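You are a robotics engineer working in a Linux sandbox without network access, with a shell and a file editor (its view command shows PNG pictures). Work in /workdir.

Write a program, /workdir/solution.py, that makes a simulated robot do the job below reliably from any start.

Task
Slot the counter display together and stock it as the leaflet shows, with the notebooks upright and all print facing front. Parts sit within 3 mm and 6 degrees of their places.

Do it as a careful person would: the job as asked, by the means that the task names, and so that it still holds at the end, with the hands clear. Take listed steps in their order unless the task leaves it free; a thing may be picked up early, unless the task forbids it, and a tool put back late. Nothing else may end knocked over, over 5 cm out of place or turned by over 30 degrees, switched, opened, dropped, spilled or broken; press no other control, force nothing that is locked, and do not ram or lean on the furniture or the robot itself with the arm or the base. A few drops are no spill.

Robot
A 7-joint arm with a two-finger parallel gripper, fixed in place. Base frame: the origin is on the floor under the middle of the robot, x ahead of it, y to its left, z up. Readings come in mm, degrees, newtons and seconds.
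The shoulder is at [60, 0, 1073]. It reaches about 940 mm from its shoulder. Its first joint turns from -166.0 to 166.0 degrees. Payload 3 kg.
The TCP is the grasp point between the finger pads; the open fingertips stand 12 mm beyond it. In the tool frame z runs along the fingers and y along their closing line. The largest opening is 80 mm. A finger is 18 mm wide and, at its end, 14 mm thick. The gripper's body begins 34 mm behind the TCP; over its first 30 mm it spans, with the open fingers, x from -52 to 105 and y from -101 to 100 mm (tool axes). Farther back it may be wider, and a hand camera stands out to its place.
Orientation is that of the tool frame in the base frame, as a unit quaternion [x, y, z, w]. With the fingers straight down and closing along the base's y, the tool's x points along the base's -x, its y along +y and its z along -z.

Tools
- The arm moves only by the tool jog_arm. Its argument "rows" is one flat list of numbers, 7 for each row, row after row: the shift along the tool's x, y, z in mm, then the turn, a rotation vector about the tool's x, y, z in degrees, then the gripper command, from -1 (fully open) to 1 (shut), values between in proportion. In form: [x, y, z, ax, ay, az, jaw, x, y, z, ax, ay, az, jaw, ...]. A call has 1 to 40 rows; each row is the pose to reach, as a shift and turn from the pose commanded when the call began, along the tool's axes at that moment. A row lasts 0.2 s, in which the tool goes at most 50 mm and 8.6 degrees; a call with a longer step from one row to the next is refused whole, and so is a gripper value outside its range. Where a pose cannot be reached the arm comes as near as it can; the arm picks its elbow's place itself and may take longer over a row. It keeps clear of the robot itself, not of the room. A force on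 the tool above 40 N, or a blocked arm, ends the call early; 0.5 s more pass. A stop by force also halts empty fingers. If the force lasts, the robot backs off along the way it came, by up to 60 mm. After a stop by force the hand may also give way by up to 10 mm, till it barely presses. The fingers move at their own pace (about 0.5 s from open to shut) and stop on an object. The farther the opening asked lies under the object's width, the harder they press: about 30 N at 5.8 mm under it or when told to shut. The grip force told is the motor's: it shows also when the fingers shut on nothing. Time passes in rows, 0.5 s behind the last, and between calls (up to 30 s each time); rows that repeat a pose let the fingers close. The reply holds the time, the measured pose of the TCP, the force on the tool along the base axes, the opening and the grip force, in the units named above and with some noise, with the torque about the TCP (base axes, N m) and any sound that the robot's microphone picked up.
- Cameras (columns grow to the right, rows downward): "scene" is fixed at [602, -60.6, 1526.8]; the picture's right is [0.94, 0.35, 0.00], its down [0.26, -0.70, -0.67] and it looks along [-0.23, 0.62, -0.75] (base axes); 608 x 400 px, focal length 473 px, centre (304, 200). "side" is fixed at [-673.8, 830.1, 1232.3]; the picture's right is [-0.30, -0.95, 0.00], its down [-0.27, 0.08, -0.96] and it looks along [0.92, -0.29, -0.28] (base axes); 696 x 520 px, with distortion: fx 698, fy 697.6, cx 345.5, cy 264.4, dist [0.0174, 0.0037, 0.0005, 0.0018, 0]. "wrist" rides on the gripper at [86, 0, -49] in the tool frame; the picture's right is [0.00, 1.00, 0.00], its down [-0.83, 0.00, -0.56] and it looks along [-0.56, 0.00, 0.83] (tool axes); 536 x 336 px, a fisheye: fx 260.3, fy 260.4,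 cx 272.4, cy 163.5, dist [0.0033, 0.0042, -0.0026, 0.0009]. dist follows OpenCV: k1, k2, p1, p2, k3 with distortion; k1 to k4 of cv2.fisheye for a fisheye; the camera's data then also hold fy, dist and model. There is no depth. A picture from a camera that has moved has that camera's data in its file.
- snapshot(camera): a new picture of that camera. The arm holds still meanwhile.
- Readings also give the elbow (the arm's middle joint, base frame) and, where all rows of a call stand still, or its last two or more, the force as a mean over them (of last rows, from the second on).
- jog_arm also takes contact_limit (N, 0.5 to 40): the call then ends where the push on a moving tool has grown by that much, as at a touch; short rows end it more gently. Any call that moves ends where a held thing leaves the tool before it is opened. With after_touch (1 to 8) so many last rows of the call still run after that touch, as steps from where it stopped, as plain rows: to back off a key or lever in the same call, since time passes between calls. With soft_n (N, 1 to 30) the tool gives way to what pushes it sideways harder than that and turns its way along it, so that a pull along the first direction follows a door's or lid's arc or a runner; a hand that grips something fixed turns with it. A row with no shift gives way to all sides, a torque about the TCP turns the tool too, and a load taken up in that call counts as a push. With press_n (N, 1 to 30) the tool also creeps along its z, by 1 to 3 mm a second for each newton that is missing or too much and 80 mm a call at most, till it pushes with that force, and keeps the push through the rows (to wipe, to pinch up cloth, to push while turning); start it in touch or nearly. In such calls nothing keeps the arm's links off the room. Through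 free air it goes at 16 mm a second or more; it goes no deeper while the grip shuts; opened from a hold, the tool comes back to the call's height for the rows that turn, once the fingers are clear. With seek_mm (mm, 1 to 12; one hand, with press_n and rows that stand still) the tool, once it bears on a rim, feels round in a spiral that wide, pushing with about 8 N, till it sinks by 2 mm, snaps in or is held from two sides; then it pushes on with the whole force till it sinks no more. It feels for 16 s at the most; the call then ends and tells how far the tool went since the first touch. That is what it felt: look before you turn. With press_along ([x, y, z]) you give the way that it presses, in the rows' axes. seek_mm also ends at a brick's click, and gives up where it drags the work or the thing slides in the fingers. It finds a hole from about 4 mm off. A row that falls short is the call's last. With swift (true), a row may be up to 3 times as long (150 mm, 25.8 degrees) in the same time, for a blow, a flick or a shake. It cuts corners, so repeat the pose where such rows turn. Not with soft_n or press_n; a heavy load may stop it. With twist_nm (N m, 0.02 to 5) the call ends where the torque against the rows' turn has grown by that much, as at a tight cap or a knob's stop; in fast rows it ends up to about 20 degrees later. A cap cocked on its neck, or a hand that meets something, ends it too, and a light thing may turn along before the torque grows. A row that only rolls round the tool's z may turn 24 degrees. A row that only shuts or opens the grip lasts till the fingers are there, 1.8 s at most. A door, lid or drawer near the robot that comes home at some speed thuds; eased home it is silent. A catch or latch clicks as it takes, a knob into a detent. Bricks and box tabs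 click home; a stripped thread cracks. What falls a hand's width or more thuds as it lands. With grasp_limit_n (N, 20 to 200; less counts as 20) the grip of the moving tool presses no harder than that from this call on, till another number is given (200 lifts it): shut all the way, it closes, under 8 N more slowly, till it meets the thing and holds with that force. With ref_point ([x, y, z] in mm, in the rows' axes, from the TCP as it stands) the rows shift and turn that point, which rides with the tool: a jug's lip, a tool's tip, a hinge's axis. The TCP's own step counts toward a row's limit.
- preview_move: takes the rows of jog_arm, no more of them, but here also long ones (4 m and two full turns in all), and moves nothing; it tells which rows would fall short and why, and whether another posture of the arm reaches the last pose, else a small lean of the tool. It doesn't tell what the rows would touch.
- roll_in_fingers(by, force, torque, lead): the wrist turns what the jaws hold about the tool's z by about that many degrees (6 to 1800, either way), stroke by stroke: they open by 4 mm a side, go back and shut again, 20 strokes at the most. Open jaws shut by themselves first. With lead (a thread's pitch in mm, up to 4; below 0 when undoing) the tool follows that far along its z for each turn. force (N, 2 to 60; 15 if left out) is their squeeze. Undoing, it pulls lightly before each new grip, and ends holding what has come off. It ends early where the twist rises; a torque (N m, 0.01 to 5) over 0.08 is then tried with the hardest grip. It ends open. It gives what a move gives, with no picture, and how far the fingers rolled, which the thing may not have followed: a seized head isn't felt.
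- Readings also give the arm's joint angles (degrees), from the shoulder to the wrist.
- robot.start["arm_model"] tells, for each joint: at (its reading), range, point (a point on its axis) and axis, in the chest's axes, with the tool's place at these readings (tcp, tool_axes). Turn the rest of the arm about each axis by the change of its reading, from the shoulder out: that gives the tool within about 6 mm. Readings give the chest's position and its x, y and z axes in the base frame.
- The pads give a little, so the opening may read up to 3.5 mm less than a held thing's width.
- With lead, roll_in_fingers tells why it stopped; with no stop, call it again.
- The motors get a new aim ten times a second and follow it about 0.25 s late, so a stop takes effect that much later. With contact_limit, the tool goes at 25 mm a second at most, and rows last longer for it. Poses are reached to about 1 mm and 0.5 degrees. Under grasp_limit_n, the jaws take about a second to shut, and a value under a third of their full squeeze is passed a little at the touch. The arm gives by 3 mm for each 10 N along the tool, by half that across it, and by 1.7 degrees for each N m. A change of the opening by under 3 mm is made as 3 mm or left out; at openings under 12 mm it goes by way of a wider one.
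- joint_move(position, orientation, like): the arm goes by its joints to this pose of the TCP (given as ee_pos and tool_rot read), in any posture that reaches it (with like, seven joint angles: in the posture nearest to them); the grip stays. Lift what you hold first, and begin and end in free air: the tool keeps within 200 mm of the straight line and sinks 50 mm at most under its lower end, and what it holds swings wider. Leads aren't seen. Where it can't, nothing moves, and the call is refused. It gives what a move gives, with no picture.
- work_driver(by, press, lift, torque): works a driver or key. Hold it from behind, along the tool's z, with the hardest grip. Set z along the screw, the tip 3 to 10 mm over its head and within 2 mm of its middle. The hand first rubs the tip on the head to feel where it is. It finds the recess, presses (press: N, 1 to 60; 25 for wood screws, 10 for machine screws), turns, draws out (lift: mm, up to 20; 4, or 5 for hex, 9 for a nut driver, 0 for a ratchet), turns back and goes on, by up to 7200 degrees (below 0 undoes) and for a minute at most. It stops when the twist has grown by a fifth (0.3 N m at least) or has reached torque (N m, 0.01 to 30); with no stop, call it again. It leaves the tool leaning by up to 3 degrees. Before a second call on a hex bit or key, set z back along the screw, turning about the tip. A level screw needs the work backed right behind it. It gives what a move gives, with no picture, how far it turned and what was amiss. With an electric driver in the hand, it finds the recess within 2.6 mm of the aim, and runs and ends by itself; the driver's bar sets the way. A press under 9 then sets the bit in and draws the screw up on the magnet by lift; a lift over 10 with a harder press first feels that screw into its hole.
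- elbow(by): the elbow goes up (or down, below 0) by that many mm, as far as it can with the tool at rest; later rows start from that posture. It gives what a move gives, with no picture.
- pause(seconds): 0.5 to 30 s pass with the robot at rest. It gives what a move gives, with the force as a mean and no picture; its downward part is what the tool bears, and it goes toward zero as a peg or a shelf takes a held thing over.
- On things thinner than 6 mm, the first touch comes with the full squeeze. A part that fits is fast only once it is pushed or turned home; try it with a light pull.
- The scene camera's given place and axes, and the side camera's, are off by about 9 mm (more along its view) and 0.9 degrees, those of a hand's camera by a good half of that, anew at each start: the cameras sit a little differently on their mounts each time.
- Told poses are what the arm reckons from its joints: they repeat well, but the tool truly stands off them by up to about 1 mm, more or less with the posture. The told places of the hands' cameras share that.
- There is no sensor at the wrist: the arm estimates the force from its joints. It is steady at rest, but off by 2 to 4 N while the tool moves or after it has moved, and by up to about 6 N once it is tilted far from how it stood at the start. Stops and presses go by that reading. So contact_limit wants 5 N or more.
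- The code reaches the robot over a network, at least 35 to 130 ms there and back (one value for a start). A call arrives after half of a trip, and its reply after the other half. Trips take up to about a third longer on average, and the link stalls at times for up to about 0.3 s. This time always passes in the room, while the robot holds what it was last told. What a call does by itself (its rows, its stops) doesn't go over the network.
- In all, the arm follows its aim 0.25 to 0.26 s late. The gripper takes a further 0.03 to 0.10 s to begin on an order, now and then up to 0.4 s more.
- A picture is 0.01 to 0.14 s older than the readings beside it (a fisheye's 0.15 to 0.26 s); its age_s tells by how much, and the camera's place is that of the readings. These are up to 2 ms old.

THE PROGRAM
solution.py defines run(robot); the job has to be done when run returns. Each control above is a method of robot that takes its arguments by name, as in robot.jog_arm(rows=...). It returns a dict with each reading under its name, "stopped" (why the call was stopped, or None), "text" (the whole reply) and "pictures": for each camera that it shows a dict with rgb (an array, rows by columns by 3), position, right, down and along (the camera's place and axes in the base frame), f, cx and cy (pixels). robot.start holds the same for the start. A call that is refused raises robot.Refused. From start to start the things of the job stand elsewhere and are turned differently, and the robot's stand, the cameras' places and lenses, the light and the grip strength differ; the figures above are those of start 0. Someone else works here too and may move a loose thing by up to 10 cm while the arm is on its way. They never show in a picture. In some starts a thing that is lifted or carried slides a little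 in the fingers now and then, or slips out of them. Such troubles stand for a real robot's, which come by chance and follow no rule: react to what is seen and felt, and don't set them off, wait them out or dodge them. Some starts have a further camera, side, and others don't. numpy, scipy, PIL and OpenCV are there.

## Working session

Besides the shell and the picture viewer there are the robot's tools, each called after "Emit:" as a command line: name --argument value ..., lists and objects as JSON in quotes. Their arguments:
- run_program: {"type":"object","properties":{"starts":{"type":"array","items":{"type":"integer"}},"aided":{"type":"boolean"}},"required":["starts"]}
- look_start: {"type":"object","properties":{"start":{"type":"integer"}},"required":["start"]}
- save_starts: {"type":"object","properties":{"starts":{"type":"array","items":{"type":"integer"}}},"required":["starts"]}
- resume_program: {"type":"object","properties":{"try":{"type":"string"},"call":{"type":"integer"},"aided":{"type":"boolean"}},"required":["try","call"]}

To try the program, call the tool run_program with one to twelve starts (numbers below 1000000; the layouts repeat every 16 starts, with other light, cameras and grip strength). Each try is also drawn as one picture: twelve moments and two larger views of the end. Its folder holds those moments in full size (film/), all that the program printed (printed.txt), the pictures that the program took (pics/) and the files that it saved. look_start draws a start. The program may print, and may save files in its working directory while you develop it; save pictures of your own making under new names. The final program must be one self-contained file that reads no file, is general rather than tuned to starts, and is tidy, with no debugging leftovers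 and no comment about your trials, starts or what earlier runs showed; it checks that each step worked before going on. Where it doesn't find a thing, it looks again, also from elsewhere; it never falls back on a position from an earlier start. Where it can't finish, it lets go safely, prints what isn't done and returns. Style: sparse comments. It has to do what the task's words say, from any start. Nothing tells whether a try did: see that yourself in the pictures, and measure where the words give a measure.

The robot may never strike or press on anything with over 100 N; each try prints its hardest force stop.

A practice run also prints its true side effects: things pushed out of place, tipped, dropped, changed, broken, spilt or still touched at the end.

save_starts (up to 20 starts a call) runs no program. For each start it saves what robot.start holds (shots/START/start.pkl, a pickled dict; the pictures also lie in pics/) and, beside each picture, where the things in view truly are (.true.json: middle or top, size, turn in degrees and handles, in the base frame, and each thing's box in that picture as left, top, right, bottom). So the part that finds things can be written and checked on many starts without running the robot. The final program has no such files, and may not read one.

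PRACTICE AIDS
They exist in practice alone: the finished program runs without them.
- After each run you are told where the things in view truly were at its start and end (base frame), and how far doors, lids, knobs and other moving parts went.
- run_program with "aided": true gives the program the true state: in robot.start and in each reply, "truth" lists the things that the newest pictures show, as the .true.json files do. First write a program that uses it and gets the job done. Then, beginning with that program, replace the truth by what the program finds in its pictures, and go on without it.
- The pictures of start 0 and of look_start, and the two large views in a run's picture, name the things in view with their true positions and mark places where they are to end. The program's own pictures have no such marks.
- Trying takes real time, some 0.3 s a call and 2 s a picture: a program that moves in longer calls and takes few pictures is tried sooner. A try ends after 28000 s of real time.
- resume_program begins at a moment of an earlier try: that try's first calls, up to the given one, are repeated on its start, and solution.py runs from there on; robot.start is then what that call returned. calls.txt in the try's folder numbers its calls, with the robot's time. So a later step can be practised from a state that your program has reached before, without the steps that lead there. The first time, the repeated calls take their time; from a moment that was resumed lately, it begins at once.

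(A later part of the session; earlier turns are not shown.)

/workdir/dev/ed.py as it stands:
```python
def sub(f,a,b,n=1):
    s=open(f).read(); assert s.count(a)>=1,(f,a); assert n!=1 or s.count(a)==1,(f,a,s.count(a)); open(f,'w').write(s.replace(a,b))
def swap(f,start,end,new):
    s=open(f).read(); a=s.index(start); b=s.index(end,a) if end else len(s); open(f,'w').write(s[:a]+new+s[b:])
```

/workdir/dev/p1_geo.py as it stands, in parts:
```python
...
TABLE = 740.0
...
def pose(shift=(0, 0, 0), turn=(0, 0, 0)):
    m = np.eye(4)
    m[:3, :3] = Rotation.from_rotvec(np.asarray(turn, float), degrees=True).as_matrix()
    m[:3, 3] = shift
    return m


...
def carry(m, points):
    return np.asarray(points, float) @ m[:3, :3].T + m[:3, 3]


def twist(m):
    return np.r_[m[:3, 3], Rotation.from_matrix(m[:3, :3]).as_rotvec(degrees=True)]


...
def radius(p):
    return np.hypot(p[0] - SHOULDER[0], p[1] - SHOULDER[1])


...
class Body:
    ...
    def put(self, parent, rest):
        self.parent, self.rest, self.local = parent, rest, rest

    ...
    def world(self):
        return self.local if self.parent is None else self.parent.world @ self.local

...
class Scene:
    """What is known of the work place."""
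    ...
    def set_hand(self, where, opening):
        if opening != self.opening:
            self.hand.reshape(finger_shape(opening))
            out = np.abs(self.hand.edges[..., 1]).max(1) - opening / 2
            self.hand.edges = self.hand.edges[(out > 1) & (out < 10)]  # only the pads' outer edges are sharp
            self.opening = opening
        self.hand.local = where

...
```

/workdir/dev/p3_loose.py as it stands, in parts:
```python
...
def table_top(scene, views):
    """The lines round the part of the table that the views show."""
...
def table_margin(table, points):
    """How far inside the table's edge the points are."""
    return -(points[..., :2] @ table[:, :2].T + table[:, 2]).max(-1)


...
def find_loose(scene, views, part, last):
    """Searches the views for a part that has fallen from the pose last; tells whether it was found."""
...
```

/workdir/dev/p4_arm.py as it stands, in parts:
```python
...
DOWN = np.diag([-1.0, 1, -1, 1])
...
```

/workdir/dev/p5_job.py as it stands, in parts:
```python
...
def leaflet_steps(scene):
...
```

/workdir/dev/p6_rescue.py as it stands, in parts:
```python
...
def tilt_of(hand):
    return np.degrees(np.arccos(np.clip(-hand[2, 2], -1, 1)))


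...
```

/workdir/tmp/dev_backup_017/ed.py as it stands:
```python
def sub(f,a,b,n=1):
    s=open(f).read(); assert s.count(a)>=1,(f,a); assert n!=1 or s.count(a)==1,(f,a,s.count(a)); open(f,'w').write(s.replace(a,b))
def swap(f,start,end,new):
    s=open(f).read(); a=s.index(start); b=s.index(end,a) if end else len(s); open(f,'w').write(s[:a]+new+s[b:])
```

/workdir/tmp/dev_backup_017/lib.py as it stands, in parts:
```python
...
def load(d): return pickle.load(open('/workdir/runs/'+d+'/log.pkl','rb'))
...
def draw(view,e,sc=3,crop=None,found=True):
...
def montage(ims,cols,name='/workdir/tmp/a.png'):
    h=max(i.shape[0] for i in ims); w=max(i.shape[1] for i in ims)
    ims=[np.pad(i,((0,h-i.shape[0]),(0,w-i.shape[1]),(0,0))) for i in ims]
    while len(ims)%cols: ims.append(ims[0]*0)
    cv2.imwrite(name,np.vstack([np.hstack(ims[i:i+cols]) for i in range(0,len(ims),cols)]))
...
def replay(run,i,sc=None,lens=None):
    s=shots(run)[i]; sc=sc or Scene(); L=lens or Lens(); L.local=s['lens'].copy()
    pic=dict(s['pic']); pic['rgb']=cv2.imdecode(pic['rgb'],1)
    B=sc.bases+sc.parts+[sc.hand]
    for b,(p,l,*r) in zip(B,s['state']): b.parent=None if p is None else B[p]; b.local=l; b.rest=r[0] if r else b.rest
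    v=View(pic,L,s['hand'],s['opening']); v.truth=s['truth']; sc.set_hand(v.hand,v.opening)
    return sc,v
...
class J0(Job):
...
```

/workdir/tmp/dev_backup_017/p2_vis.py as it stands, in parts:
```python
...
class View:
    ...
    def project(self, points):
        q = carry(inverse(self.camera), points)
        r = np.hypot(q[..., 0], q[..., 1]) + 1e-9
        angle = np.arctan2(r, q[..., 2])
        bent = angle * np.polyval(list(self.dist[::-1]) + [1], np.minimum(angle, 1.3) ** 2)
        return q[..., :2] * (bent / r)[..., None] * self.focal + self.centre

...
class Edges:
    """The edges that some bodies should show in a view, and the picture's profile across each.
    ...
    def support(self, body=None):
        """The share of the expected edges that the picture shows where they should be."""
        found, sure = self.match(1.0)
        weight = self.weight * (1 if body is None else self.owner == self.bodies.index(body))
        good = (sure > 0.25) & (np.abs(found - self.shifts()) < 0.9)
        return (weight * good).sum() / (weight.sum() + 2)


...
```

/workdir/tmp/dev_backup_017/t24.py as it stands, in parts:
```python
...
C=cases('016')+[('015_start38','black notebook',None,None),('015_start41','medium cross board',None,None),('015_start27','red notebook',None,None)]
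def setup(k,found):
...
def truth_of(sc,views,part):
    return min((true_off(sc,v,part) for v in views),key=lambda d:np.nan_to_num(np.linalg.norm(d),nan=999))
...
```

```bash
cd /workdir/dev; cat p6_rescue.py; cat t22.py t24.py t25.py t28.py
```

```text
# ---------------------------------------------------------------- picking up a fallen part

STEEPEST = 72.0


def tilt_of(hand):
    return np.degrees(np.arccos(np.clip(-hand[2, 2], -1, 1)))


def stances(part):
    """The poses in which a part can stand on an edge, with its weight over the origin; upright comes first."""
    found, centre = [], outline_and_face(part)[1].mean(0)
    for angle in (0, 90, -90):
        m = pose(turn=(0, angle, 0)) @ pose(-centre)
        x, _, z = carry(m, part.corners).T
        foot = x[z < z.min() + 0.1]
        if foot.min() < -5 and foot.max() > 5 and z.min() > -70:
            found.append(shifted(m, z=-z.min()))
    return found


def face_holds(part):
    """Holds on a part's faces, from all round its outline."""
    holds, (_, face) = [], outline_and_face(part, 400)
    for angle, side in itertools.product(range(0, 360, 15), (1, -1)):
        turn = pose(turn=(0, angle, 0)) @ grasp(0, 0, side)
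        if tilt_of(part.world @ turn) > STEEPEST:
            continue
        flat, skin = (carry(inverse(turn), points) for points in (face, part.skin))
        away = flat - flat[:, None]
        depth = np.where(np.abs(away[..., 0]) < 30, -away[..., 2], 0).max(1)
        covered = ((np.abs(away[..., 0]) < 10) & (np.abs(away[..., 2] - 2) < 10)).sum(1)
        spots = np.flatnonzero((depth < 26) & (covered > 0.6 * covered.max()))
        chosen = []
        for k in sorted(spots, key=lambda k: np.linalg.norm(flat[k] - flat.mean(0))):
            if all(np.linalg.norm(flat[k] - flat[j]) > 22 or flat[k, 2] < flat[j, 2] - 9 for j in chosen):
                if box_distance((skin - flat[k])[:, None], HAND_BOXES[:, 0], HAND_BOXES[:, 1]) > 4:
                    chosen.append(k)
        holds += [shifted(turn, *face[k]) for k in chosen]
    return holds


def edge_holds(part):
    """Holds across a part, on two edges, with the fingertips no deeper than its far face."""
    holds, (outline, _) = [], outline_and_face(part, 400)
    size = np.ptp(part.corners, axis=0)
    across, along = (0, 2) if size[0] < size[2] else (2, 0)
    rims = [outline[np.abs(outline[:, across] - end) < 1.2, along] for end in (part.corners[:, across].min(), part.corners[:, across].max())]
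    first, last = max(rim.min() for rim in rims) + 9, min(rim.max() for rim in rims) - 9
    if size[across] > 77:
        return []
    for at, face, side, angle in itertools.product(np.linspace(first, last, int((last - first) / 22) + 2), (1, -1), (1, -1), range(-60, 61, 15)):
        hold = pose(part.middle)
        hold[:3, 1], hold[:3, 2] = side * np.eye(3)[across], face * np.eye(3)[1]
        hold[:3, 0], hold[along, 3] = np.cross(hold[:3, 1], hold[:3, 2]), at
        reach = FINGERTIP * np.cos(np.radians(angle)) + 9 * abs(np.sin(np.radians(angle)))
        holds.append(hold @ pose((0, 0, size[1] / 2 - 0.5 - reach), (0, angle, 0)))
    return holds


def backed(part, hold):
    """A hold drawn back until the fingertips are clear of the part."""
    x, _, z = carry(inverse(hold), part.skin).T
    return hold @ pose((0, 0, z[np.abs(x) < 12].min() - FINGERTIP - 10))


class Rescuer(Handler):
    """Brings a part that has slipped out of the fingers into a pose where it can be taken as usual."""

    def recheck(self, views):
        """Updates the bases that the views show well; tells whether they all stood where they were."""
        unmoved = True
        for base in self.scene.bases[:3]:
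            before = base.world[:3, 3]
            view = min(views, key=lambda v: np.linalg.norm(v.project(before) - v.centre))
            if np.linalg.norm(view.project(before) - view.centre) < 130 and not self.track(view, base, enough=0.5):
                find(self.scene, views, base)
            unmoved &= np.linalg.norm(base.world[:3, 3] - before) < 6
        return unmoved

    def find_fallen(self, part, last):
        part.put(None, None)
        centre = carry(last, part.middle)
        for turn, out in ((0, 0), (0, -110), (14, 0), (-14, 0), (0, 110)):
            spot = polar(bearing(centre) + turn, radius(centre) + out, TABLE)
            self.views = self.look_round(spot)
            self.recheck(self.views)
            if find_loose(self.scene, self.views, part, shifted(last, *(spot - centre)[:2])):
                found = carry(part.world, part.middle)
                if np.linalg.norm((found - spot)[:2]) > 70:
                    self.views = self.look_round(found)
                    settle(self.scene, self.views, part, fit_loose(self.scene, self.views, part))
                return
        raise Lost(f"the {part.name} has fallen and is nowhere to be seen")

    def come_to(self, goal):
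        self.travel(goal)
        if not self.recheck([self.arm.look()]):
            raise Trouble("something has been moved")
        self.descend(goal)

    def loose_opening(self, part, hold):
        return min(width(part, hold) + 16, 80)

    def hold_clearance(self, part, hold, cloud):
        """The room for the open hand as it comes to a hold or leaves it."""
        hands, opening = [part.world @ h for h in (hold, backed(part, hold))], self.loose_opening(part, hold)
        gap = min(2 * finger_clearance(hand, opening, cloud) + 2 for hand in hands)
        return min(gap, way_clearance(hands, cloud, enough=0)) if gap > 0 else gap

    def way_free(self, part, hold):
        cloud, load = self.cloud(part), (part, inverse(hold))
        lifted = shifted(part.world @ hold, z=self.lift_for(part))
        return (way_clearance([part.world @ hold, lifted], cloud) > 1 and way_out(lifted, self.height(load), cloud, load)[1] > -1
                and way_out(part.world @ backed(part, hold), self.height(), cloud)[1] > 1)

    def pick_clearance(self, part, hold):
        gap = super().pick_clearance(part, hold)
        return gap if part.parent else min(gap, self.hold_clearance(part, hold, self.cloud(part, 0)))

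    def take(self, part, hold):
        if part.parent:
            return super().take(part, hold)
        arm = self.arm
        arm.grip(self.loose_opening(part, hold))
        self.come_to(part.world @ backed(part, hold))
        view = arm.look()
        note("close", fit_loose(self.scene, [view], part, np.zeros(6), (1,)))  #D
        support = fit_loose(self.scene, self.views + [view], part, (2, 2, 2, 2, 2, 2), (3, 2, 1))
        settle(self.scene, self.views + [view], part, support)
        note("close", support, fit_loose(self.scene, [view], part, np.zeros(6), (1,)))  #D
        arm.move(part.world @ backed(part, hold), step=10)
        if width(part, hold) > 20:
            deeper = -np.sign(part.world[2, 1]) * 3 * part.world[:3, 1]
            if not arm.sound(shifted(part.world @ hold, *deeper)):
                arm.move(shifted(arm.pose, z=0.8))
        elif not arm.feel(part.world @ hold, force=7, step=3):
            raise Trouble(f"the fingers met something at the {part.name}")
        self.close_on(part, hold)

    def set_down(self, goal):
        arm, part = self.arm, self.arm.held
        hold = inverse(part.local)
        self.come_to(shifted(goal @ hold, z=SLACK + 10))
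        arm.sound(shifted(goal @ hold, z=-5))
        note("down", twist(inverse(goal) @ arm.pose @ part.local))  #D
        arm.move(shifted(arm.pose, z=1))
        arm.held, arm.last_held = None, goal
        arm.grip(self.loose_opening(part, hold))
        part.put(None, goal)
        arm.move(arm.pose @ inverse(hold) @ backed(part, hold), step=8)

    def floor_plan(self, part):
        """A function that tells how far points on the table are from other things and from its edge."""
        tree = cKDTree(self.cloud(part, 0)[:, :2])
        return lambda points: np.minimum(tree.query(points[..., :2])[0], table_margin(self.scene.table, points) - 15)

    def free_spots(self, part, stance):
        """Places on the table where a part could stand like this, the better ones first."""
        x, here = carry(stance, part.corners)[:, 0], part.world[:3, 3]
        spots = np.array([standing(*polar(bearing(here) + turn, r, TABLE), yaw) for turn in np.arange(-75, 75, 2.5)
                          for r in range(380, 730, 25) for yaw in range(0, 360, 20)])
        room = self.floor_plan(part)(spots[:, None, :3, 3] + spots[:, None, :3, 0] * np.linspace(x.min(), x.max(), 7)[:, None]).min(1)
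        merit = room.clip(0, 55) - 0.04 * np.linalg.norm(spots[:, :3, 3] - here, axis=1) + np.random.default_rng(0).uniform(0, 15, len(room))
        return [spots[k] @ stance for k in np.argsort(-merit)[:400] if room[k] > 14]

    def walls(self):
        """Frames on the sides of the bases, with y outwards, and half their lengths."""
        for base, turn in itertools.product(self.scene.bases[:3], range(4)):
            along, out = np.roll(base.corners.max(0)[:2], turn)
            yield base.world @ standing(0, 0, 0, 90 * turn) @ pose((0, out, 0)), along

    def wall_spots(self, part, stance, hold):
        """Places where a part could lie with the foot of a stance towards a wall."""
        room, half = self.floor_plan(part), width(part, grasp(0, 0, 1)) / 2
        gap = 9 + 21 * abs((stance @ hold)[2, 1])
        for (wall, length), share, flip in itertools.product(self.walls(), (0, 0.25, -0.25, 0.5, -0.5, 0.7, -0.7), (np.eye(4), HALF_TURN)):
            goal = wall @ pose((share * length, gap, half), (-90, 0, 0)) @ flip @ stance
            weight = carry(goal @ inverse(stance), (0, 0, np.ptp(carry(stance, part.corners)[:, 2]) / 2))
            points = carry(goal, part.skin[::3])
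            if tilt_of(goal @ hold) < STEEPEST and room(weight) > 0 and cKDTree(self.cloud(part, 0)[:, :2]).query(points[:, :2])[0].min() > 5:
                yield goal

    def raising(self, part):
        """For a part that lies at a wall: the opening, and the way in which one finger stands it up against that."""
        thick, cloud, options = width(part, grasp(0, 0, 1)), None, []
        for (wall, length), (rank, stance), flip in itertools.product(self.walls(), enumerate(stances(part)), (np.eye(4), HALF_TURN)):
            off = twist(inverse(wall) @ part.world @ inverse(flip @ stance) @ pose(turn=(90, 0, 0)))
            if np.linalg.norm(off[3:]) > 14 or abs(off[0]) > length - 20 or not -4 < off[1] < 45 or off[2] > thick / 2 + 3:
                continue
            x, _, z = carry(flip @ stance, part.corners).T
            tall, top = z.max(), x[z > z.max() - 0.1]
            start = carry(inverse(wall) @ part.world @ inverse(flip @ stance), (np.clip(0, top.min() + 9, top.max() - 9), 0, tall))
            opening, cloud = min(tall - 26, 60), self.cloud(part, 0)
            roll = np.degrees(np.arcsin((thick + 1.5) / (opening + 14)))
            arc = [(tall * np.cos(a) + thick * np.sin(a) - 3, tall * np.sin(a), roll) for a in np.radians(np.arange(0, 57, 8))]
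            path = [(start[1] + 8, 25, roll), (start[1] + 8, 0, roll), *arc, (thick / 2 + opening / 2 - 2, arc[-1][1], 0)]
            for side in (1, -1):
                way = [wall @ pose((start[0], y, z + 14 * np.sin(np.radians(roll))), (-roll, 0, 0)) @ grasp(0, FINGERTIP, side, -opening / 2)
                       for y, z, roll in path]
                gap = min(way_clearance(way, cloud, enough=0), *(2 * finger_clearance(hand, opening, cloud) + 2 for hand in way))
                if gap > 1 and way_out(way[0], self.height(), cloud)[1] > 1:
                    options.append((min(gap, 12) - 20 * rank, opening, way))
        return max(options, key=lambda option: option[0])[1:] if options else None

    def stand_up(self, part, opening, way):
        arm = self.arm
        arm.grip(opening)
        self.come_to(way[0])
        arm.look()
        arm.move(way[0], step=10)
        arm.sound(shifted(way[1], z=-5))
        low = arm.pose[2, 3] - way[1][2, 3] + 0.8
        note("raise", low, opening)  #D
        arm.move(shifted(way[1], z=low))
        way = [shifted(hand, z=low) for hand in way[1:]]
        arm.sweep([hand for a, b in itertools.pairwise(way) for hand in between(a, b, 4)])
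        note("raised", arm.reading["wrist_force"])  #D
        arm.look()  #D
        arm.grip(0)
        note("raised", arm.opening, arm.reading["wrist_force"])  #D
        arm.look()  #D
        arm.grip(24)
        arm.move(shifted(arm.pose, z=45), step=8)

    def regrasp(self, step):
        """A hold on a fallen part and a place to set it down where it is nearer to being taken as usual."""
        part, now, cloud = step.part, step.part.local, self.cloud(step.part, 0)
        holds = [(hold, gap) for hold in face_holds(part) + edge_holds(part) if tilt_of(now @ hold) < STEEPEST
                 for gap in [self.hold_clearance(part, hold, cloud)] if gap > 1.5]
        upright, *sideways = stances(part)
        aims = [(upright, False), (upright, True)] + [(stance, lying) for lying in (True, False) for stance in sideways]
        note("holds", len(holds))  #D
        for stance, lying in aims:
            def final_tilt(hold):
                return np.degrees(np.arccos(min(abs(hold[1, 2]), 1))) if lying else tilt_of(stance @ hold)

            def effort(option):
                hold, gap = option
                lever = np.linalg.norm((stance @ hold)[:3, 3] - (0, 0, 50))
                return (tilt_of(now @ hold) ** 2 + final_tilt(hold) ** 2) / 2500 + lever / 100 - min(gap, 10) / 8 + (width(part, hold) > 20)

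            if not lying and stance is not upright and (stance @ inverse(now))[2, 2] > -0.2:
                continue
            usable = [option for option in holds if final_tilt(option[0]) < (35 if lying else STEEPEST)
                      and (lying or width(part, option[0]) < 20 or part in self.scene.notebooks)]
            spots = usable and not lying and self.free_spots(part, stance)
            for hold, _ in itertools.islice((o for o in sorted(usable, key=effort) if self.way_free(part, o[0])), 10):
                try:
                    for part.local in self.wall_spots(part, stance, hold) if lying else spots:
                        if self.hold_clearance(part, hold, cloud) > (1.5 if lying else 5) and self.way_free(part, hold) and (
                                self.raising(part) if lying else stance is not upright or self.choose(step)[0] > 3):
                            note("regrasp", lying, twist(stance), twist(hold), tilt_of(now @ hold), final_tilt(hold), twist(part.local))  #D
                            return hold, part.local
                finally:
                    part.local = now
        raise Lost(f"the {part.name} has fallen where the fingers cannot take it")

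    def rescue(self, step):
        part, arm = step.part, self.arm
        for _ in range(6):
            self.find_fallen(part, arm.last_held if part.local is None else part.local)
            if tilt_of(part.world @ DOWN) < 40 and self.choose(step)[0] > 1.5:
                return
            raising = self.raising(part)
            if raising:
                self.stand_up(part, *raising)
            else:
                hold, goal = self.regrasp(step)
                self.take(part, hold)
                arm.move(shifted(arm.pose, z=self.lift_for(part)), step=8)
                self.set_down(goal)
        raise Trouble(f"the {part.name} does not stand up")
from lib import *
import lib,glob,re; lib.DEBUG=False
def cases(prefix):
    out=[]
    for d in sorted(glob.glob('/workdir/runs/%s*'%prefix)):
        for l in open(d+'/notes.txt'):
            if l.startswith('X drop'):
                m=re.match(r'X drop (\D+) (\d+) (\d+) \[(.*)\] shot (\d+)',l)
                if int(m[5])+4<=len(shots(os.path.basename(d))): out.append((os.path.basename(d),m[1],int(m[5]),np.array(m[4].split(),float)))
    return out
if __name__=='__main__':
    ims=[]
    for k,(run,name,i,p) in enumerate(cases('016')):
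        sc,v=replay(run,i+1); im=draw(v,None,1)[40:336,110:426].copy()
        cv2.putText(im,'%d %s'%(k,name[:8]),(3,16),0,.55,(0,255,255),2); ims.append(im)
    montage(ims,6)
# loose finder on the practice drops
from lib import *
import lib; lib.DEBUG=False
from t22 import cases
import pickle
C=cases('016')+[('015_start38','black notebook',None,None),('015_start41','medium cross board',None,None),('015_start27','red notebook',None,None)]
def setup(k,found):
    run,name,i,p=C[k]
    if i is None: i=len(shots(run))-4; p=shots(run)[i+1]['hand'][:3,3]
    sc,v=replay(run,i); L=v.lens
    views=[replay(run,i+j,sc,L)[1] for j in range(4)]
    prev=[j for j in range(k) if C[j][0]==run]
    for j in prev:
        if j in found: sc.parts[found[j][0]].put(None,found[j][1]); sc.parts[found[j][0]].rest=None
    part=[b for n,b in enumerate(sc.parts) if b.name==name and b.local is None and not any(j in found and found[j][0]==n for j in prev)][0]
    sc.table=table_top(sc,[replay(run,j,Scene(),L)[1] for j in range(3)]); sc.set_hand(v.hand,v.opening)
    for b in sc.bases[:3]: refine(sc,views,{b:FLAT},(3,2,1))
    return sc,views,part,p
def truth_of(sc,views,part):
    return min((true_off(sc,v,part) for v in views),key=lambda d:np.nan_to_num(np.linalg.norm(d),nan=999))
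if __name__=='__main__':
    ims=[]
    for k in map(int,sys.argv[1].split(',')):
        sc,views,part,p=setup(k,{})
        t=time.time(); clues=[Clues(sc,v,part) for v in views]; t1=time.time()-t
        f=[(0,m) for m in likely_poses(clues,part,pose(p))]
        print(k,part.name,'%.1f %.1f'%(t1,time.time()-t))
        for s,m in f:
            part.local=m; print('   %.2f'%s,truth_of(sc,views,part),m[2,:3])
        for c in clues:
            a=np.dstack([(-c.maps[...,0]).clip(0,1)*.5,np.linalg.norm(c.maps[...,1:],axis=2),c.maps[...,0].clip(0,1)])*255
            a=cv2.resize(a.astype(np.uint8),None,fx=2,fy=2)
            o,_=outline_and_face(part)
            for u,v in c.view.project(carry(f[0][1],o)): cv2.circle(a,(round(u),round(v)),1,(255,255,255),-1)
            ims.append(np.ascontiguousarray(a[::-1,::-1]))
    montage(ims,4)
from t24 import *
import lib
found={}; ims=[]
for k in map(int,sys.argv[1].split(',')) if sys.argv[1]!='all' else range(int(sys.argv[2]),int(sys.argv[3])):
    sc,views,part,p=setup(k,found)
    lib.TRUE=lambda part: truth_of(sc,views,part); lib.DEBUG='v' in sys.argv
    t=time.time(); r=find_loose(sc,views,part,pose(p))
    print(k,part.name,'%.2f %.2f'%r,truth_of(sc,views,part),part.local[2,:3],'%.0fs'%(time.time()-t),flush=True)
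    if r[0]>0.6: found[k]=(sc.parts.index(part),part.local)
    c=carry(part.world,part.corners.mean(0))
    v=max(views,key=lambda v:abs(unit(c-v.camera[:3,3])@part.world[:3,1])*v.inside(v.project(c),50))
    u,w=(np.array([536,336])-v.project(c)).astype(int); u=np.clip(u,90,446); w=np.clip(w,75,261)
    im=draw(v,Edges(sc,v,[part],3),2,(u-90,w-75,u+90,w+75)); cv2.putText(im,str(k),(5,20),0,.7,(0,255,255),2); ims.append(im)
montage(ims,6,'/workdir/tmp/%s.png'%(sys.argv[4] if len(sys.argv)>4 else 'a'))
# offline rescue planning on the practice drops (earlier fallen parts left out)
from t24 import *
import lib,pickle
try: F=pickle.load(open('/workdir/tmp/found%s.pkl'%sys.argv[1],'rb'))
except Exception: F={}
class A: held=None
found={}
for k in range(int(sys.argv[1]),int(sys.argv[2])):
    sc,views,part,p=setup(k,found)
    if k not in F: F[k]=part.local if find_loose(sc,views,part,pose(p)) else None; pickle.dump(F,open('/workdir/tmp/found%s.pkl'%sys.argv[1],'wb'))
    if F[k] is None: print(k,part.name,'not found'); continue
    found[k]=(sc.parts.index(part),F[k])
    if len(sys.argv)>3 and str(k) not in sys.argv[3].split(','): continue
    for b in sc.parts:
        if b.parent is None: b.local=None
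    part.put(None,F[k]); sc.hand.local=None
    j=J0(sc); j.arm=A; j.steps=leaflet_steps(sc); j.done=[]
    step=[s for s in j.steps if s.part is part][0]
    t=time.time(); o='%d %s up=%s z=%.0f: '%(k,part.name,part.local[2,:3],carry(part.local,part.middle)[2]-TABLE)
    lib.DEBUG='v' in sys.argv
    if tilt_of(part.world@DOWN)<40 and j.choose(step)[0]>1.5: o+='direct'
    elif j.raising(part): o+='raise'
    else:
        try:
            h,g=j.regrasp(step); o+='w=%.0f tilt %.0f->%.0f up=%s'%(width(part,h),tilt_of(part.local@h),tilt_of(g@h),g[2,:3])
        except Lost as e: o+='LOST'
    lib.DEBUG=False
    print(o,'%.0fs'%(time.time()-t),flush=True)
```

```bash
cd /workdir/dev; cat lib.py hooks.txt x2.txt build.py; ls /workdir/runs | tr '\n' ' '; rm -f /workdir/tmp/found*.pkl
```

```text
import pickle,os,sys,time
D=os.path.dirname(os.path.abspath(__file__))
for f in sorted(os.listdir(D)):
    if f[0]=='p' and f[1].isdigit() and f.endswith('.py'): exec(compile(open(D+'/'+f).read(),f,'exec'))
np.set_printoptions(precision=2,suppress=True,linewidth=200)
def load(d): return pickle.load(open('/workdir/runs/'+d+'/log.pkl','rb'))
def things(l):
    T=l['truth']; return T['things'] if isinstance(T,dict) else T
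def hand_of(l):
    m=np.eye(4); m[:3,:3]=Rotation.from_quat(l['q']).as_matrix(); m[:3,3]=l['p']; return m
def set_truth(sc,T):
    for t in T:
        c=t['centre']; P=standing(c[0],c[1],TABLE,t['yaw'])
        if t['name']=='display plinth': sc.plinth.local=P
        if t['name']=='divider': sc.book_holder.local=P@standing(0,35,0)
        if t['name']=='medium cross board': sc.board_holder.local=P@standing(0,35,0)
def draw(view,e,sc=3,crop=None,found=True):
    im=cv2.resize(view.image.astype(np.uint8)[...,::-1],None,fx=sc,fy=sc,interpolation=cv2.INTER_CUBIC)
    if e is not None:
        f,s=e.match(1.0); sh=e.shifts()
        for uv,n,a,b,c in zip(e.uv,e.normal,f,s,sh):
            p=(uv+n*c+.5)*sc-.5
            col=(0,255,0) if b>.25 and abs(a-c)<.9 else (0,0,255)
            cv2.circle(im,(int(p[0]*16),int(p[1]*16)),16,col,-1,cv2.LINE_AA,4)
    im=im[::-1,::-1]
    if crop: im=im[crop[1]*sc:crop[3]*sc,crop[0]*sc:crop[2]*sc]
    return np.ascontiguousarray(im)
def montage(ims,cols,name='/workdir/tmp/a.png'):
    h=max(i.shape[0] for i in ims); w=max(i.shape[1] for i in ims)
    ims=[np.pad(i,((0,h-i.shape[0]),(0,w-i.shape[1]),(0,0))) for i in ims]
    while len(ims)%cols: ims.append(ims[0]*0)
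    cv2.imwrite(name,np.vstack([np.hstack(ims[i:i+cols]) for i in range(0,len(ims),cols)]))
def unproject(v,uv):
    q=(uv-v.centre)/v.focal; r=np.linalg.norm(q,axis=1)+1e-9; a=r.copy()
    for _ in range(4): a=r/np.polyval(list(v.dist[::-1])+[1],a**2)
    return np.c_[q/r[:,None]*np.sin(a)[:,None],np.cos(a)]@v.camera[:3,:3].T
RUNS=[d for d in sorted(os.listdir('/workdir/runs')) if d[:3] in('006','007') and os.path.exists('/workdir/runs/'+d+'/log.pkl')]
DEBUG=True
def fmt(a):
    if isinstance(a,str) or a is None: return str(a)
    if isinstance(a,(float,np.floating)): return '%.2f'%a
    if isinstance(a,(list,tuple,np.ndarray)): return '['+' '.join(fmt(x) for x in a)+']'
    return str(a)
def note(*a):
    if DEBUG: print(*map(fmt,a))
_S={}
def shots(run):
    import glob
    if run not in _S: _S[run]=pickle.load(open(glob.glob('/workdir/runs/'+run+'*/shots.pkl')[0] if '_' not in run else '/workdir/runs/'+run+'/shots.pkl','rb'))
    return _S[run]
def replay(run,i,sc=None,lens=None):
    s=shots(run)[i]; sc=sc or Scene(); L=lens or Lens(); L.local=s['lens'].copy()
    pic=dict(s['pic']); pic['rgb']=cv2.imdecode(pic['rgb'],1)
    B=sc.bases+sc.parts+[sc.hand]
    for b,(p,l,*r) in zip(B,s['state']): b.parent=None if p is None else B[p]; b.local=l; b.rest=r[0] if r else b.rest
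    v=View(pic,L,s['hand'],s['opening']); v.truth=s['truth']; sc.set_hand(v.hand,v.opening)
    return sc,v
def true_off(sc,v,b):
    T=v.truth['things'] if isinstance(v.truth,dict) else v.truth
    name={"plinth":"display plinth","header":"header sign"}.get(b.name,"display notebook" if "notebook" in b.name else b.name)
    mine=[t for t in T if t['name']==name]
    if not mine: return np.full(3,np.nan)
    mid=(b.corners.min(0)+b.corners.max(0))/2
    if 'notebook' in b.name: mid[0]=0
    c=carry(b.world,mid); t=min(mine,key=lambda t:np.linalg.norm(t['centre']-c))
    return t['centre']-c
class J0(Job):
    def __init__(s,sc): s.scene=sc


# ================================================================ dev hooks
import pickle, time


def fmt(a):
    if isinstance(a, str) or a is None: return str(a)
    if isinstance(a, (float, np.floating)): return '%.2f' % a
    if isinstance(a, (list, tuple, np.ndarray)): return '[' + ' '.join(fmt(x) for x in a) + ']'
    return str(a)


class Stop(Exception): pass


NOTES, SHOTS, STATE = [], [], {}
LOUD = ("=====", "trouble", "slide", "end", "stop!")


def note(*a):
    line = ' '.join(map(fmt, a))
    NOTES.append(line)
    if a[0] in LOUD and a[0] != "=====": print(STATE.get('part', ''), line)
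    if a[0] == "=====": STATE['part'] = a[1]


TRUE_NAMES = {"plinth": "display plinth", "header": "header sign"}


def truth_check(job, truth):
    T = truth['things'] if isinstance(truth, dict) else truth
    out = []
    for b in job.scene.known():
        name = TRUE_NAMES.get(b.name, "display notebook" if "notebook" in b.name else b.name)
        mine = [t for t in T if t['name'] == name]
        if not mine or b.name == "leaflet" or b.parent is job.scene.hand and job.scene.hand.local is None: continue
        mid = (b.corners.min(0) + b.corners.max(0)) / 2
        if "notebook" in b.name: mid[0] = 0
        c = carry(b.world, mid)
        t = min(mine, key=lambda t: np.linalg.norm(t['centre'] - c))
        d = (t['centre'] - c) @ b.world[:3, :3]
        if len(mine) < (4 if "notebook" in name else 2 if "side" in name else 1) and np.linalg.norm(d) > 40: continue
        key = id(b)
        if np.linalg.norm(d - STATE.get(key, 0)) > 2.5:
            STATE[key] = d
            out.append('%s off %s tilt %s' % (b.name, fmt(d.round(1)), t.get('tilt')))
    if out: note("TRUTH", len(SHOTS) - 1, '; '.join(out))


class Spy:
    def __init__(self, robot):
        self._r, self.start, self.Refused, self.n = robot, robot.start, robot.Refused, 0

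    def __getattr__(self, name):
        f = getattr(self._r, name)

        def call(**k):
            r = f(**k)
            self.n += 1
            self.last = r
            if 'heard' in r['text']: note("heard", self.n, [l for l in r['text'].split('\n') if 'heard' in l])
            return r
        return call


_look, _run = Arm.look, run


def look(self):
    view = _look(self)
    job, r = STATE['job'], self.robot.last
    job.scene.set_hand(view.hand, view.opening)
    bodies = job.scene.bases + job.scene.parts + [job.scene.hand]
    pic = dict(r['pictures']['wrist'])
    pic['rgb'] = cv2.imencode('.png', pic['rgb'])[1]
    SHOTS.append(dict(pic=pic, hand=view.hand, opening=view.opening, lens=self.lens.local, truth=r.get('truth'), call=self.robot.n,
                      state=[(bodies.index(b.parent) if b.parent else None, b.local, b.rest) for b in bodies], reading={k: v for k, v in self.reading.items() if k not in ('pictures', 'truth', 'text')}))
    note("look", len(SHOTS) - 1, "call", self.robot.n, "t", self.reading['t'], view.hand[:3, 3])
    if r.get('truth') and STATE.get('part'): truth_check(job, r['truth'])
    return view


Arm.look = look


def run(robot):
    job = STATE['job'] = Job(Spy(robot))
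    t = time.time()
    try:
        job.run()
    finally:
        note("end", job.robot.n, "calls", len(SHOTS), "pictures", job.arm.reading['t'], "s; real", time.time() - t, "cpu", time.process_time())
        open('notes.txt', 'w').write('\n'.join(NOTES) + '\n')
        pickle.dump(SHOTS, open('shots.pkl', 'wb'))
def x_run(self):
    self.survey()
    arm, sc = self.arm, self.scene
    rng = np.random.default_rng(int(abs(sc.plinth.local[0, 3]) * 100))
    by = {s.part: s for s in self.steps}
    order = [sc.sides[rng.integers(2)], sc.boards[0], sc.boards[1], sc.notebooks[rng.integers(2)], sc.header if rng.random() < 0.5 else sc.divider, sc.notebooks[2 + rng.integers(2)]]
    for part in order:
        step = by[part]
        note("=====", part.name, arm.reading["t"])
        try:
            gaps = [self.pick_clearance(part, h) for h in step.grasps]
            if max(gaps) < 0: continue
            hold = step.grasps[int(np.argmax(np.minimum(gaps, 5)))]
            self.take(part, hold)
            arm.move(shifted(arm.pose, z=self.lift_for(part)), step=8)
            goal = step.base.world @ step.seat @ pose(step.hover) @ hold
            here, cloud, load, top = arm.pose, self.cloud(), self.load(), self.height()
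            for height in [*np.arange(max(here[2, 3], goal[2, 3]), top, 30), top]:
                up, down = (way_out(end, height, cloud, load)[0] for end in (here, goal))
                across = crossing(up[-1], down[-1])
                if way_clearance(up[-1:] + across, cloud, load, 7) > 7: break
            arm.move(*up[1:], step=30)
            k = rng.integers(0, len(across))
            arm.follow(across[:k])
            arm.held = None
            part.put(None, None)
            arm.jaw = 0.6
            arm.follow(across[k:k + 1])
            note("X drop", part.name, k, len(across), arm.pose[:3, 3], "shot", len(SHOTS))
            self.look_round(arm.pose[:3, 3])
        except Trouble as t:
            note("trouble", str(t))
            arm.held = None
            arm.grip(30)
            self.rise()
            if part.parent is sc.hand: part.put(None, None)


Job.run = x_run
import sys,os,re
D=os.path.dirname(os.path.abspath(__file__))
s=''.join(open(D+'/'+f).read() for f in sorted(os.listdir(D)) if re.match(r'p\d_.*\.py$',f))
if sys.argv[1:]==['final']:
    s=''.join(l for l in s.splitlines(True) if not l.rstrip().endswith('#D'))
else:
    s+=open(D+'/hooks.txt').read()
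    for f in sys.argv[1:]: s+='\n'+open(D+'/'+f).read()
compile(s,'solution.py','exec')
open('/workdir/solution.py','w').write(s); print(len(s.splitlines()),'lines')
002_start6 003_start6 004_start14 005_start1 006_start10 006_start4 006_start5 006_start7 006_start8 006_start9 007_start1000 007_start1001 007_start1002 007_start1004 007_start1005 007_start1006 007_start2017 007_start2020 008_start1 009_start1 009_start14 009_start3 009_start5 010_start1 010_start5 011_start1005 011_start16 011_start18 011_start19 011_start20 011_start22 011_start23 011_start24 011_start27 011_start28 011_start30 011_start41 012_start19 012_start20 012_start22 013_start18 013_start20 013_start22 014_start10 014_start1005 014_start16 014_start18 014_start24 014_start28 014_start30 014_start35 014_start38 014_start41 015_start10 015_start1005 015_start16 015_start18 015_start23 015_start24 015_start27 015_start28 015_start30 015_start35 015_start38 015_start41 016_start1 016_start14 016_start15 016_start4 016_start5 016_start9 017_start15 017_start5 017_start9 
```

```bash
cd /workdir/dev; cat > t29.py <<'EOF'
from t24 import *
import lib
for k in map(int,sys.argv[1].split(',')):
    sc,views,part,p=setup(k,{})
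    print(k,part.name,p,'lens',twist(views[0].lens.local), 'margin at bases',[table_margin(sc.table,b.local[:3,3]) for b in sc.bases[:3]],len(sc.table))
    print([Edges(sc,v,[sc.plinth],3).support() for v in views])
    lib.DEBUG=True
    print(find_loose(sc,views,part,pose(p)))
    lib.DEBUG=False
EOF
python t29.py 1,2 2>&1 | head -60
```

```text
1 low cross board [203.02 545.75 995.51] lens [0. 0. 0. 0. 0. 0.] margin at bases [np.float64(185.40170414203823), np.float64(157.36670969668302), np.float64(188.47890460467084)] 11
[np.float64(0.6644602225926595), np.float64(0.5420379347940272), np.float64(0.0), np.float64(0.5232027828538388)]
fit 0.34 0.80 0 129.69 [-0.04 0.91 0.42]
fit 0.24 0.79 0 152.50 [-0.05 -0.88 -0.47]
fit 0.24 0.79 0 125.26 [0.04 0.89 -0.46]
fit 0.34 0.80 0 86.61 [0.04 -0.91 0.42]
fit 0.36 0.81 0 128.79 [-0.02 0.89 0.46]
fit 0.22 0.79 0 149.08 [0.03 -0.87 -0.49]
fit 0.22 0.80 0 129.04 [-0.03 0.87 -0.49]
fit 0.36 0.80 0 84.94 [0.02 -0.89 0.46]
fit 0.35 0.80 0 128.59 [-0.02 0.89 0.46]
fit 0.26 0.60 0 140.75 [0.15 -0.92 -0.35]
fit 0.27 0.60 0 125.51 [-0.15 0.92 -0.35]
fit 0.34 0.80 0 85.10 [0.02 -0.89 0.46]
False
2 medium cross board [190.78 584.45 985.97] lens [0. 0. 0. 0. 0. 0.] margin at bases [np.float64(185.695974324166), np.float64(157.19369719229866), np.float64(188.42315367752173)] 11
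[np.float64(0.7358379793636619), np.float64(0.644139526101814), np.float64(0.0), np.float64(0.4959507241802163)]
fit 0.46 0.79 0 63.48 [0.02 -0.48 0.88]
fit 0.37 0.80 0 154.28 [0.02 0.48 -0.88]
fit 0.37 0.80 0 167.56 [-0.02 -0.48 -0.88]
fit 0.45 0.79 0 124.65 [-0.02 0.48 0.88]
fit 0.24 0.16 0 126.29 [-0.02 0.73 0.68]
fit 0.24 0.10 0 162.11 [-0.07 -0.71 -0.70]
fit 0.23 0.06 0 138.68 [0.08 0.71 -0.70]
fit 0.24 0.15 0 74.12 [0.02 -0.73 0.68]
fit 0.21 -0.44 0 79.34 [0.14 -0.82 0.56]
fit 0.24 -0.49 0 130.98 [0.11 0.79 -0.60]
fit 0.23 -0.46 0 160.87 [-0.11 -0.79 -0.60]
fit 0.22 -0.38 0 129.16 [-0.14 0.82 0.56]
fit 0.11 0.52 0 101.89 [0.04 1.00 -0.00]
fit 0.17 0.49 0 93.48 [0.09 -0.96 0.26]
fit 0.18 0.55 0 134.50 [-0.07 0.98 0.17]
fit 0.13 0.53 0 141.99 [-0.03 -1.00 0.01]
fit 0.14 -0.00 0 118.52 [0.08 0.92 -0.38]
fit 0.20 0.02 0 84.80 [-0.06 -0.92 0.39]
fit 0.19 -0.07 0 134.10 [0.03 0.91 0.40]
fit 0.14 0.28 0 152.16 [-0.05 -0.94 -0.35]
False
```

```bash
cd /workdir/dev; python - <<'EOF'
from ed import *
sub('t24.py',"    sc.table=table_top(sc,[replay(run,j,Scene(),L)[1] for j in range(3)]); sc.set_hand(v.hand,v.opening)\n",
"    keep=L.local; sv=[replay(run,j,Scene(),L)[1] for j in range(3)]; L.local=keep\n    sc.table=table_top(sc,sv); sc.set_hand(v.hand,v.opening)\n")
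sub('t28.py',"    t=time.time(); o='%d %s up=%s z=%.0f: '%(k,part.name,part.local[2,:3],carry(part.local,part.middle)[2]-TABLE)","    t=time.time(); o='%d %s err=%.1f up=%s z=%.0f: '%(k,part.name,err,part.local[2,:3],carry(part.local,part.middle)[2]-TABLE)")
sub('t28.py',"    for b in sc.parts:\n        if b.parent is None: b.local=None","    part.put(None,F[k]); err=np.linalg.norm(truth_of(sc,views,part))\n    for b in sc.parts:\n        if b.parent is None: b.local=None")
EOF
export OMP_NUM_THREADS=1 OPENBLAS_NUM_THREADS=1
(timeout 560 python t28.py 0 17 > /workdir/tmp/o1.txt 2>&1 &) ; timeout 560 python t28.py 17 35 > /workdir/tmp/o2.txt 2>&1; sleep 5; cat /workdir/tmp/o1.txt /workdir/tmp/o2.txt
```

```text
0 side board err=1.6 up=[ 0.23 -0.93  0.29] z=25: w=68 tilt 14->15 up=[-0. -1.  0.] 2s
1 low cross board err=5.3 up=[-0.02 -0.88  0.47] z=24: LOST 1s
2 medium cross board err=0.9 up=[-0.   -0.53  0.85] z=41: LOST 1s
3 green notebook err=2.0 up=[ 0.1  -0.88  0.47] z=40: w=75 tilt 18->45 up=[0. 0. 1.] 6s
Traceback (most recent call last):
  File "/workdir/dev/t28.py", line 26, in <module>
    h,g=j.regrasp(step); o+='w=%.0f tilt %.0f->%.0f up=%s'%(width(part,h),tilt_of(part.local@h),tilt_of(g@h),g[2,:3])
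        ~~~~~~~~~^^^^^^
  File "p6_rescue.py", line 233, in regrasp
    upright, *sideways = stances(part)
    ^^^^^^^^^^^^^^^^^^
ValueError: not enough values to unpack (expected at least 1, got 0)
17 side board err=1.5 up=[ 0.97 -0.   -0.25] z=32: w=4 tilt 45->60 up=[0. 0. 1.] 7s
18 low cross board err=1.4 up=[-0.  1.  0.] z=2: w=48 tilt 0->0 up=[0. 1. 0.] 1s
19 medium cross board err=1.5 up=[0. 1. 0.] z=27: LOST 1s
20 blue notebook err=1.4 up=[0. 0. 1.] z=63: direct 0s
Traceback (most recent call last):
  File "/workdir/dev/t28.py", line 26, in <module>
    h,g=j.regrasp(step); o+='w=%.0f tilt %.0f->%.0f up=%s'%(width(part,h),tilt_of(part.local@h),tilt_of(g@h),g[2,:3])
        ~~~~~~~~~^^^^^^
  File "p6_rescue.py", line 233, in regrasp
    upright, *sideways = stances(part)
    ^^^^^^^^^^^^^^^^^^
ValueError: not enough values to unpack (expected at least 1, got 0)
```

```bash
cd /workdir/dev; python - <<'EOF'
from ed import *
sub('t28.py',"    if tilt_of(part.world@DOWN)<40 and j.choose","    if part is sc.header: o+='header'\n    elif tilt_of(part.world@DOWN)<40 and j.choose")
EOF
export OMP_NUM_THREADS=1 OPENBLAS_NUM_THREADS=1
(timeout 560 python t28.py 0 17 > /workdir/tmp/o1.txt 2>&1 &) ; timeout 560 python t28.py 17 35 > /workdir/tmp/o2.txt 2>&1; sleep 45; cat /workdir/tmp/o1.txt /workdir/tmp/o2.txt
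```

```text
0 side board err=1.6 up=[ 0.23 -0.93  0.29] z=25: w=68 tilt 14->15 up=[-0. -1.  0.] 2s
1 low cross board err=5.3 up=[-0.02 -0.88  0.47] z=24: LOST 1s
2 medium cross board err=0.9 up=[-0.   -0.53  0.85] z=41: LOST 1s
3 green notebook err=2.0 up=[ 0.1  -0.88  0.47] z=40: w=75 tilt 18->45 up=[0. 0. 1.] 7s
4 header err=1.2 up=[-0.13  0.94 -0.31] z=57: header 0s
5 black notebook err=1.0 up=[-0.79  0.33  0.52] z=80: w=8 tilt 23->45 up=[0. 0. 1.] 3s
6 side board err=1.0 up=[-1. -0. -0.] z=42: LOST 1s
7 low cross board err=0.6 up=[-0.  1.  0.] z=2: LOST 0s
8 medium cross board err=1.1 up=[-0. -0.  1.] z=61: direct 0s
9 green notebook not found
10 header not found
11 red notebook err=0.4 up=[-0.  0.  1.] z=86: direct 0s
12 side board not found
13 low cross board err=1.6 up=[0. 1. 0.] z=27: w=48 tilt 0->0 up=[-0.  1. -0.] 1s
14 medium cross board err=1.1 up=[-0.  1.  0.] z=28: w=74 tilt 0->0 up=[-0.  1. -0.] 1s
15 blue notebook err=1.4 up=[0.   0.55 0.84] z=75: direct 0s
16 black notebook err=1.6 up=[-0.  0.  1.] z=64: direct 0s
17 side board err=1.5 up=[ 0.97 -0.   -0.25] z=32: w=4 tilt 45->60 up=[0. 0. 1.] 8s
18 low cross board err=1.4 up=[-0.  1.  0.] z=2: w=48 tilt 0->0 up=[0. 1. 0.] 1s
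19 medium cross board err=1.5 up=[0. 1. 0.] z=27: LOST 1s
20 blue notebook err=1.4 up=[0. 0. 1.] z=63: direct 0s
21 header err=1.8 up=[ 0.    0.99 -0.11] z=47: header 0s
22 black notebook err=0.7 up=[0. 0. 1.] z=64: direct 0s
23 side board err=0.6 up=[ 0. -0.  1.] z=59: direct 0s
24 low cross board err=1.1 up=[ 0. -0.  1.] z=49: direct 0s
25 medium cross board err=0.9 up=[ 0. -1.  0.] z=31: w=74 tilt 0->0 up=[ 0. -1. -0.] 2s
26 blue notebook err=1.6 up=[ 0.13  0.96 -0.24] z=26: w=75 tilt 7->15 up=[-0.  1. -0.] 1s
27 red notebook err=1.4 up=[-0. -1.  0.] z=4: LOST 0s
28 side board err=1.0 up=[-1.  0. -0.] z=34: w=4 tilt 45->45 up=[0. 0. 1.] 2s
29 low cross board err=0.9 up=[-0. -0.  1.] z=24: w=4 tilt 15->15 up=[0. 0. 1.] 4s
30 medium cross board err=0.7 up=[-0.01  1.   -0.09] z=6: w=74 tilt 5->0 up=[0. 1. 0.] 1s
31 blue notebook err=0.8 up=[ 0. -0.  1.] z=63: direct 0s
32 black notebook err=0.8 up=[ 0.42  0.91 -0.  ] z=30: w=75 tilt 39->60 up=[0. 0. 1.] 1s
33 medium cross board err=1.8 up=[-0. -0.  1.] z=46: direct 0s
34 red notebook err=1.9 up=[-0.  0.  1.] z=64: direct 0s
```

```bash
cd /workdir/dev; cat > t30.py <<'EOF'
# pictures of given drop cases with the found pose
from t24 import *
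import lib,pickle
F={}
for a in (0,17): F.update(pickle.load(open('/workdir/tmp/found%s.pkl'%a,'rb')))
def world(k):
    found={}
    for j in range(k):
        if C[j][0]==C[k][0] and F.get(j) is not None:
            sc,views,part,p=setup(j,found); found[j]=(sc.parts.index(part),F[j])
    sc,views,part,p=setup(k,found)
    for b in sc.parts:
        if b.parent is None: b.local=None
    part.put(None,F[k]); sc.hand.local=None
    class A: held=None
    j=J0(sc); j.arm=A; j.steps=leaflet_steps(sc); j.done=[]
    return sc,views,part,j,[s for s in j.steps if s.part is part][0]
if __name__=='__main__':
    ims=[]
    for k in map(int,sys.argv[1].split(',')):
        sc,views,part,j,step=world(k)
        c=carry(part.world,part.middle); print(k,'radius %.0f'%radius(c))
        for v in (views[1],views[2]):
            u,w=(np.array([536,336])-v.project(c)).astype(int); u=np.clip(u,130,406); w=np.clip(w,105,231)
            im=draw(v,Edges(sc,v,[part],3),2,(u-130,w-105,u+130,w+105)); cv2.putText(im,str(k),(5,20),0,.7,(0,255,255),2); ims.append(im)
    montage(ims,4)
EOF
python t30.py 1,2,6,7,19,27
```

```text
1 radius 590
2 radius 663
6 radius 441
7 radius 565
19 radius 665
27 radius 548
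```

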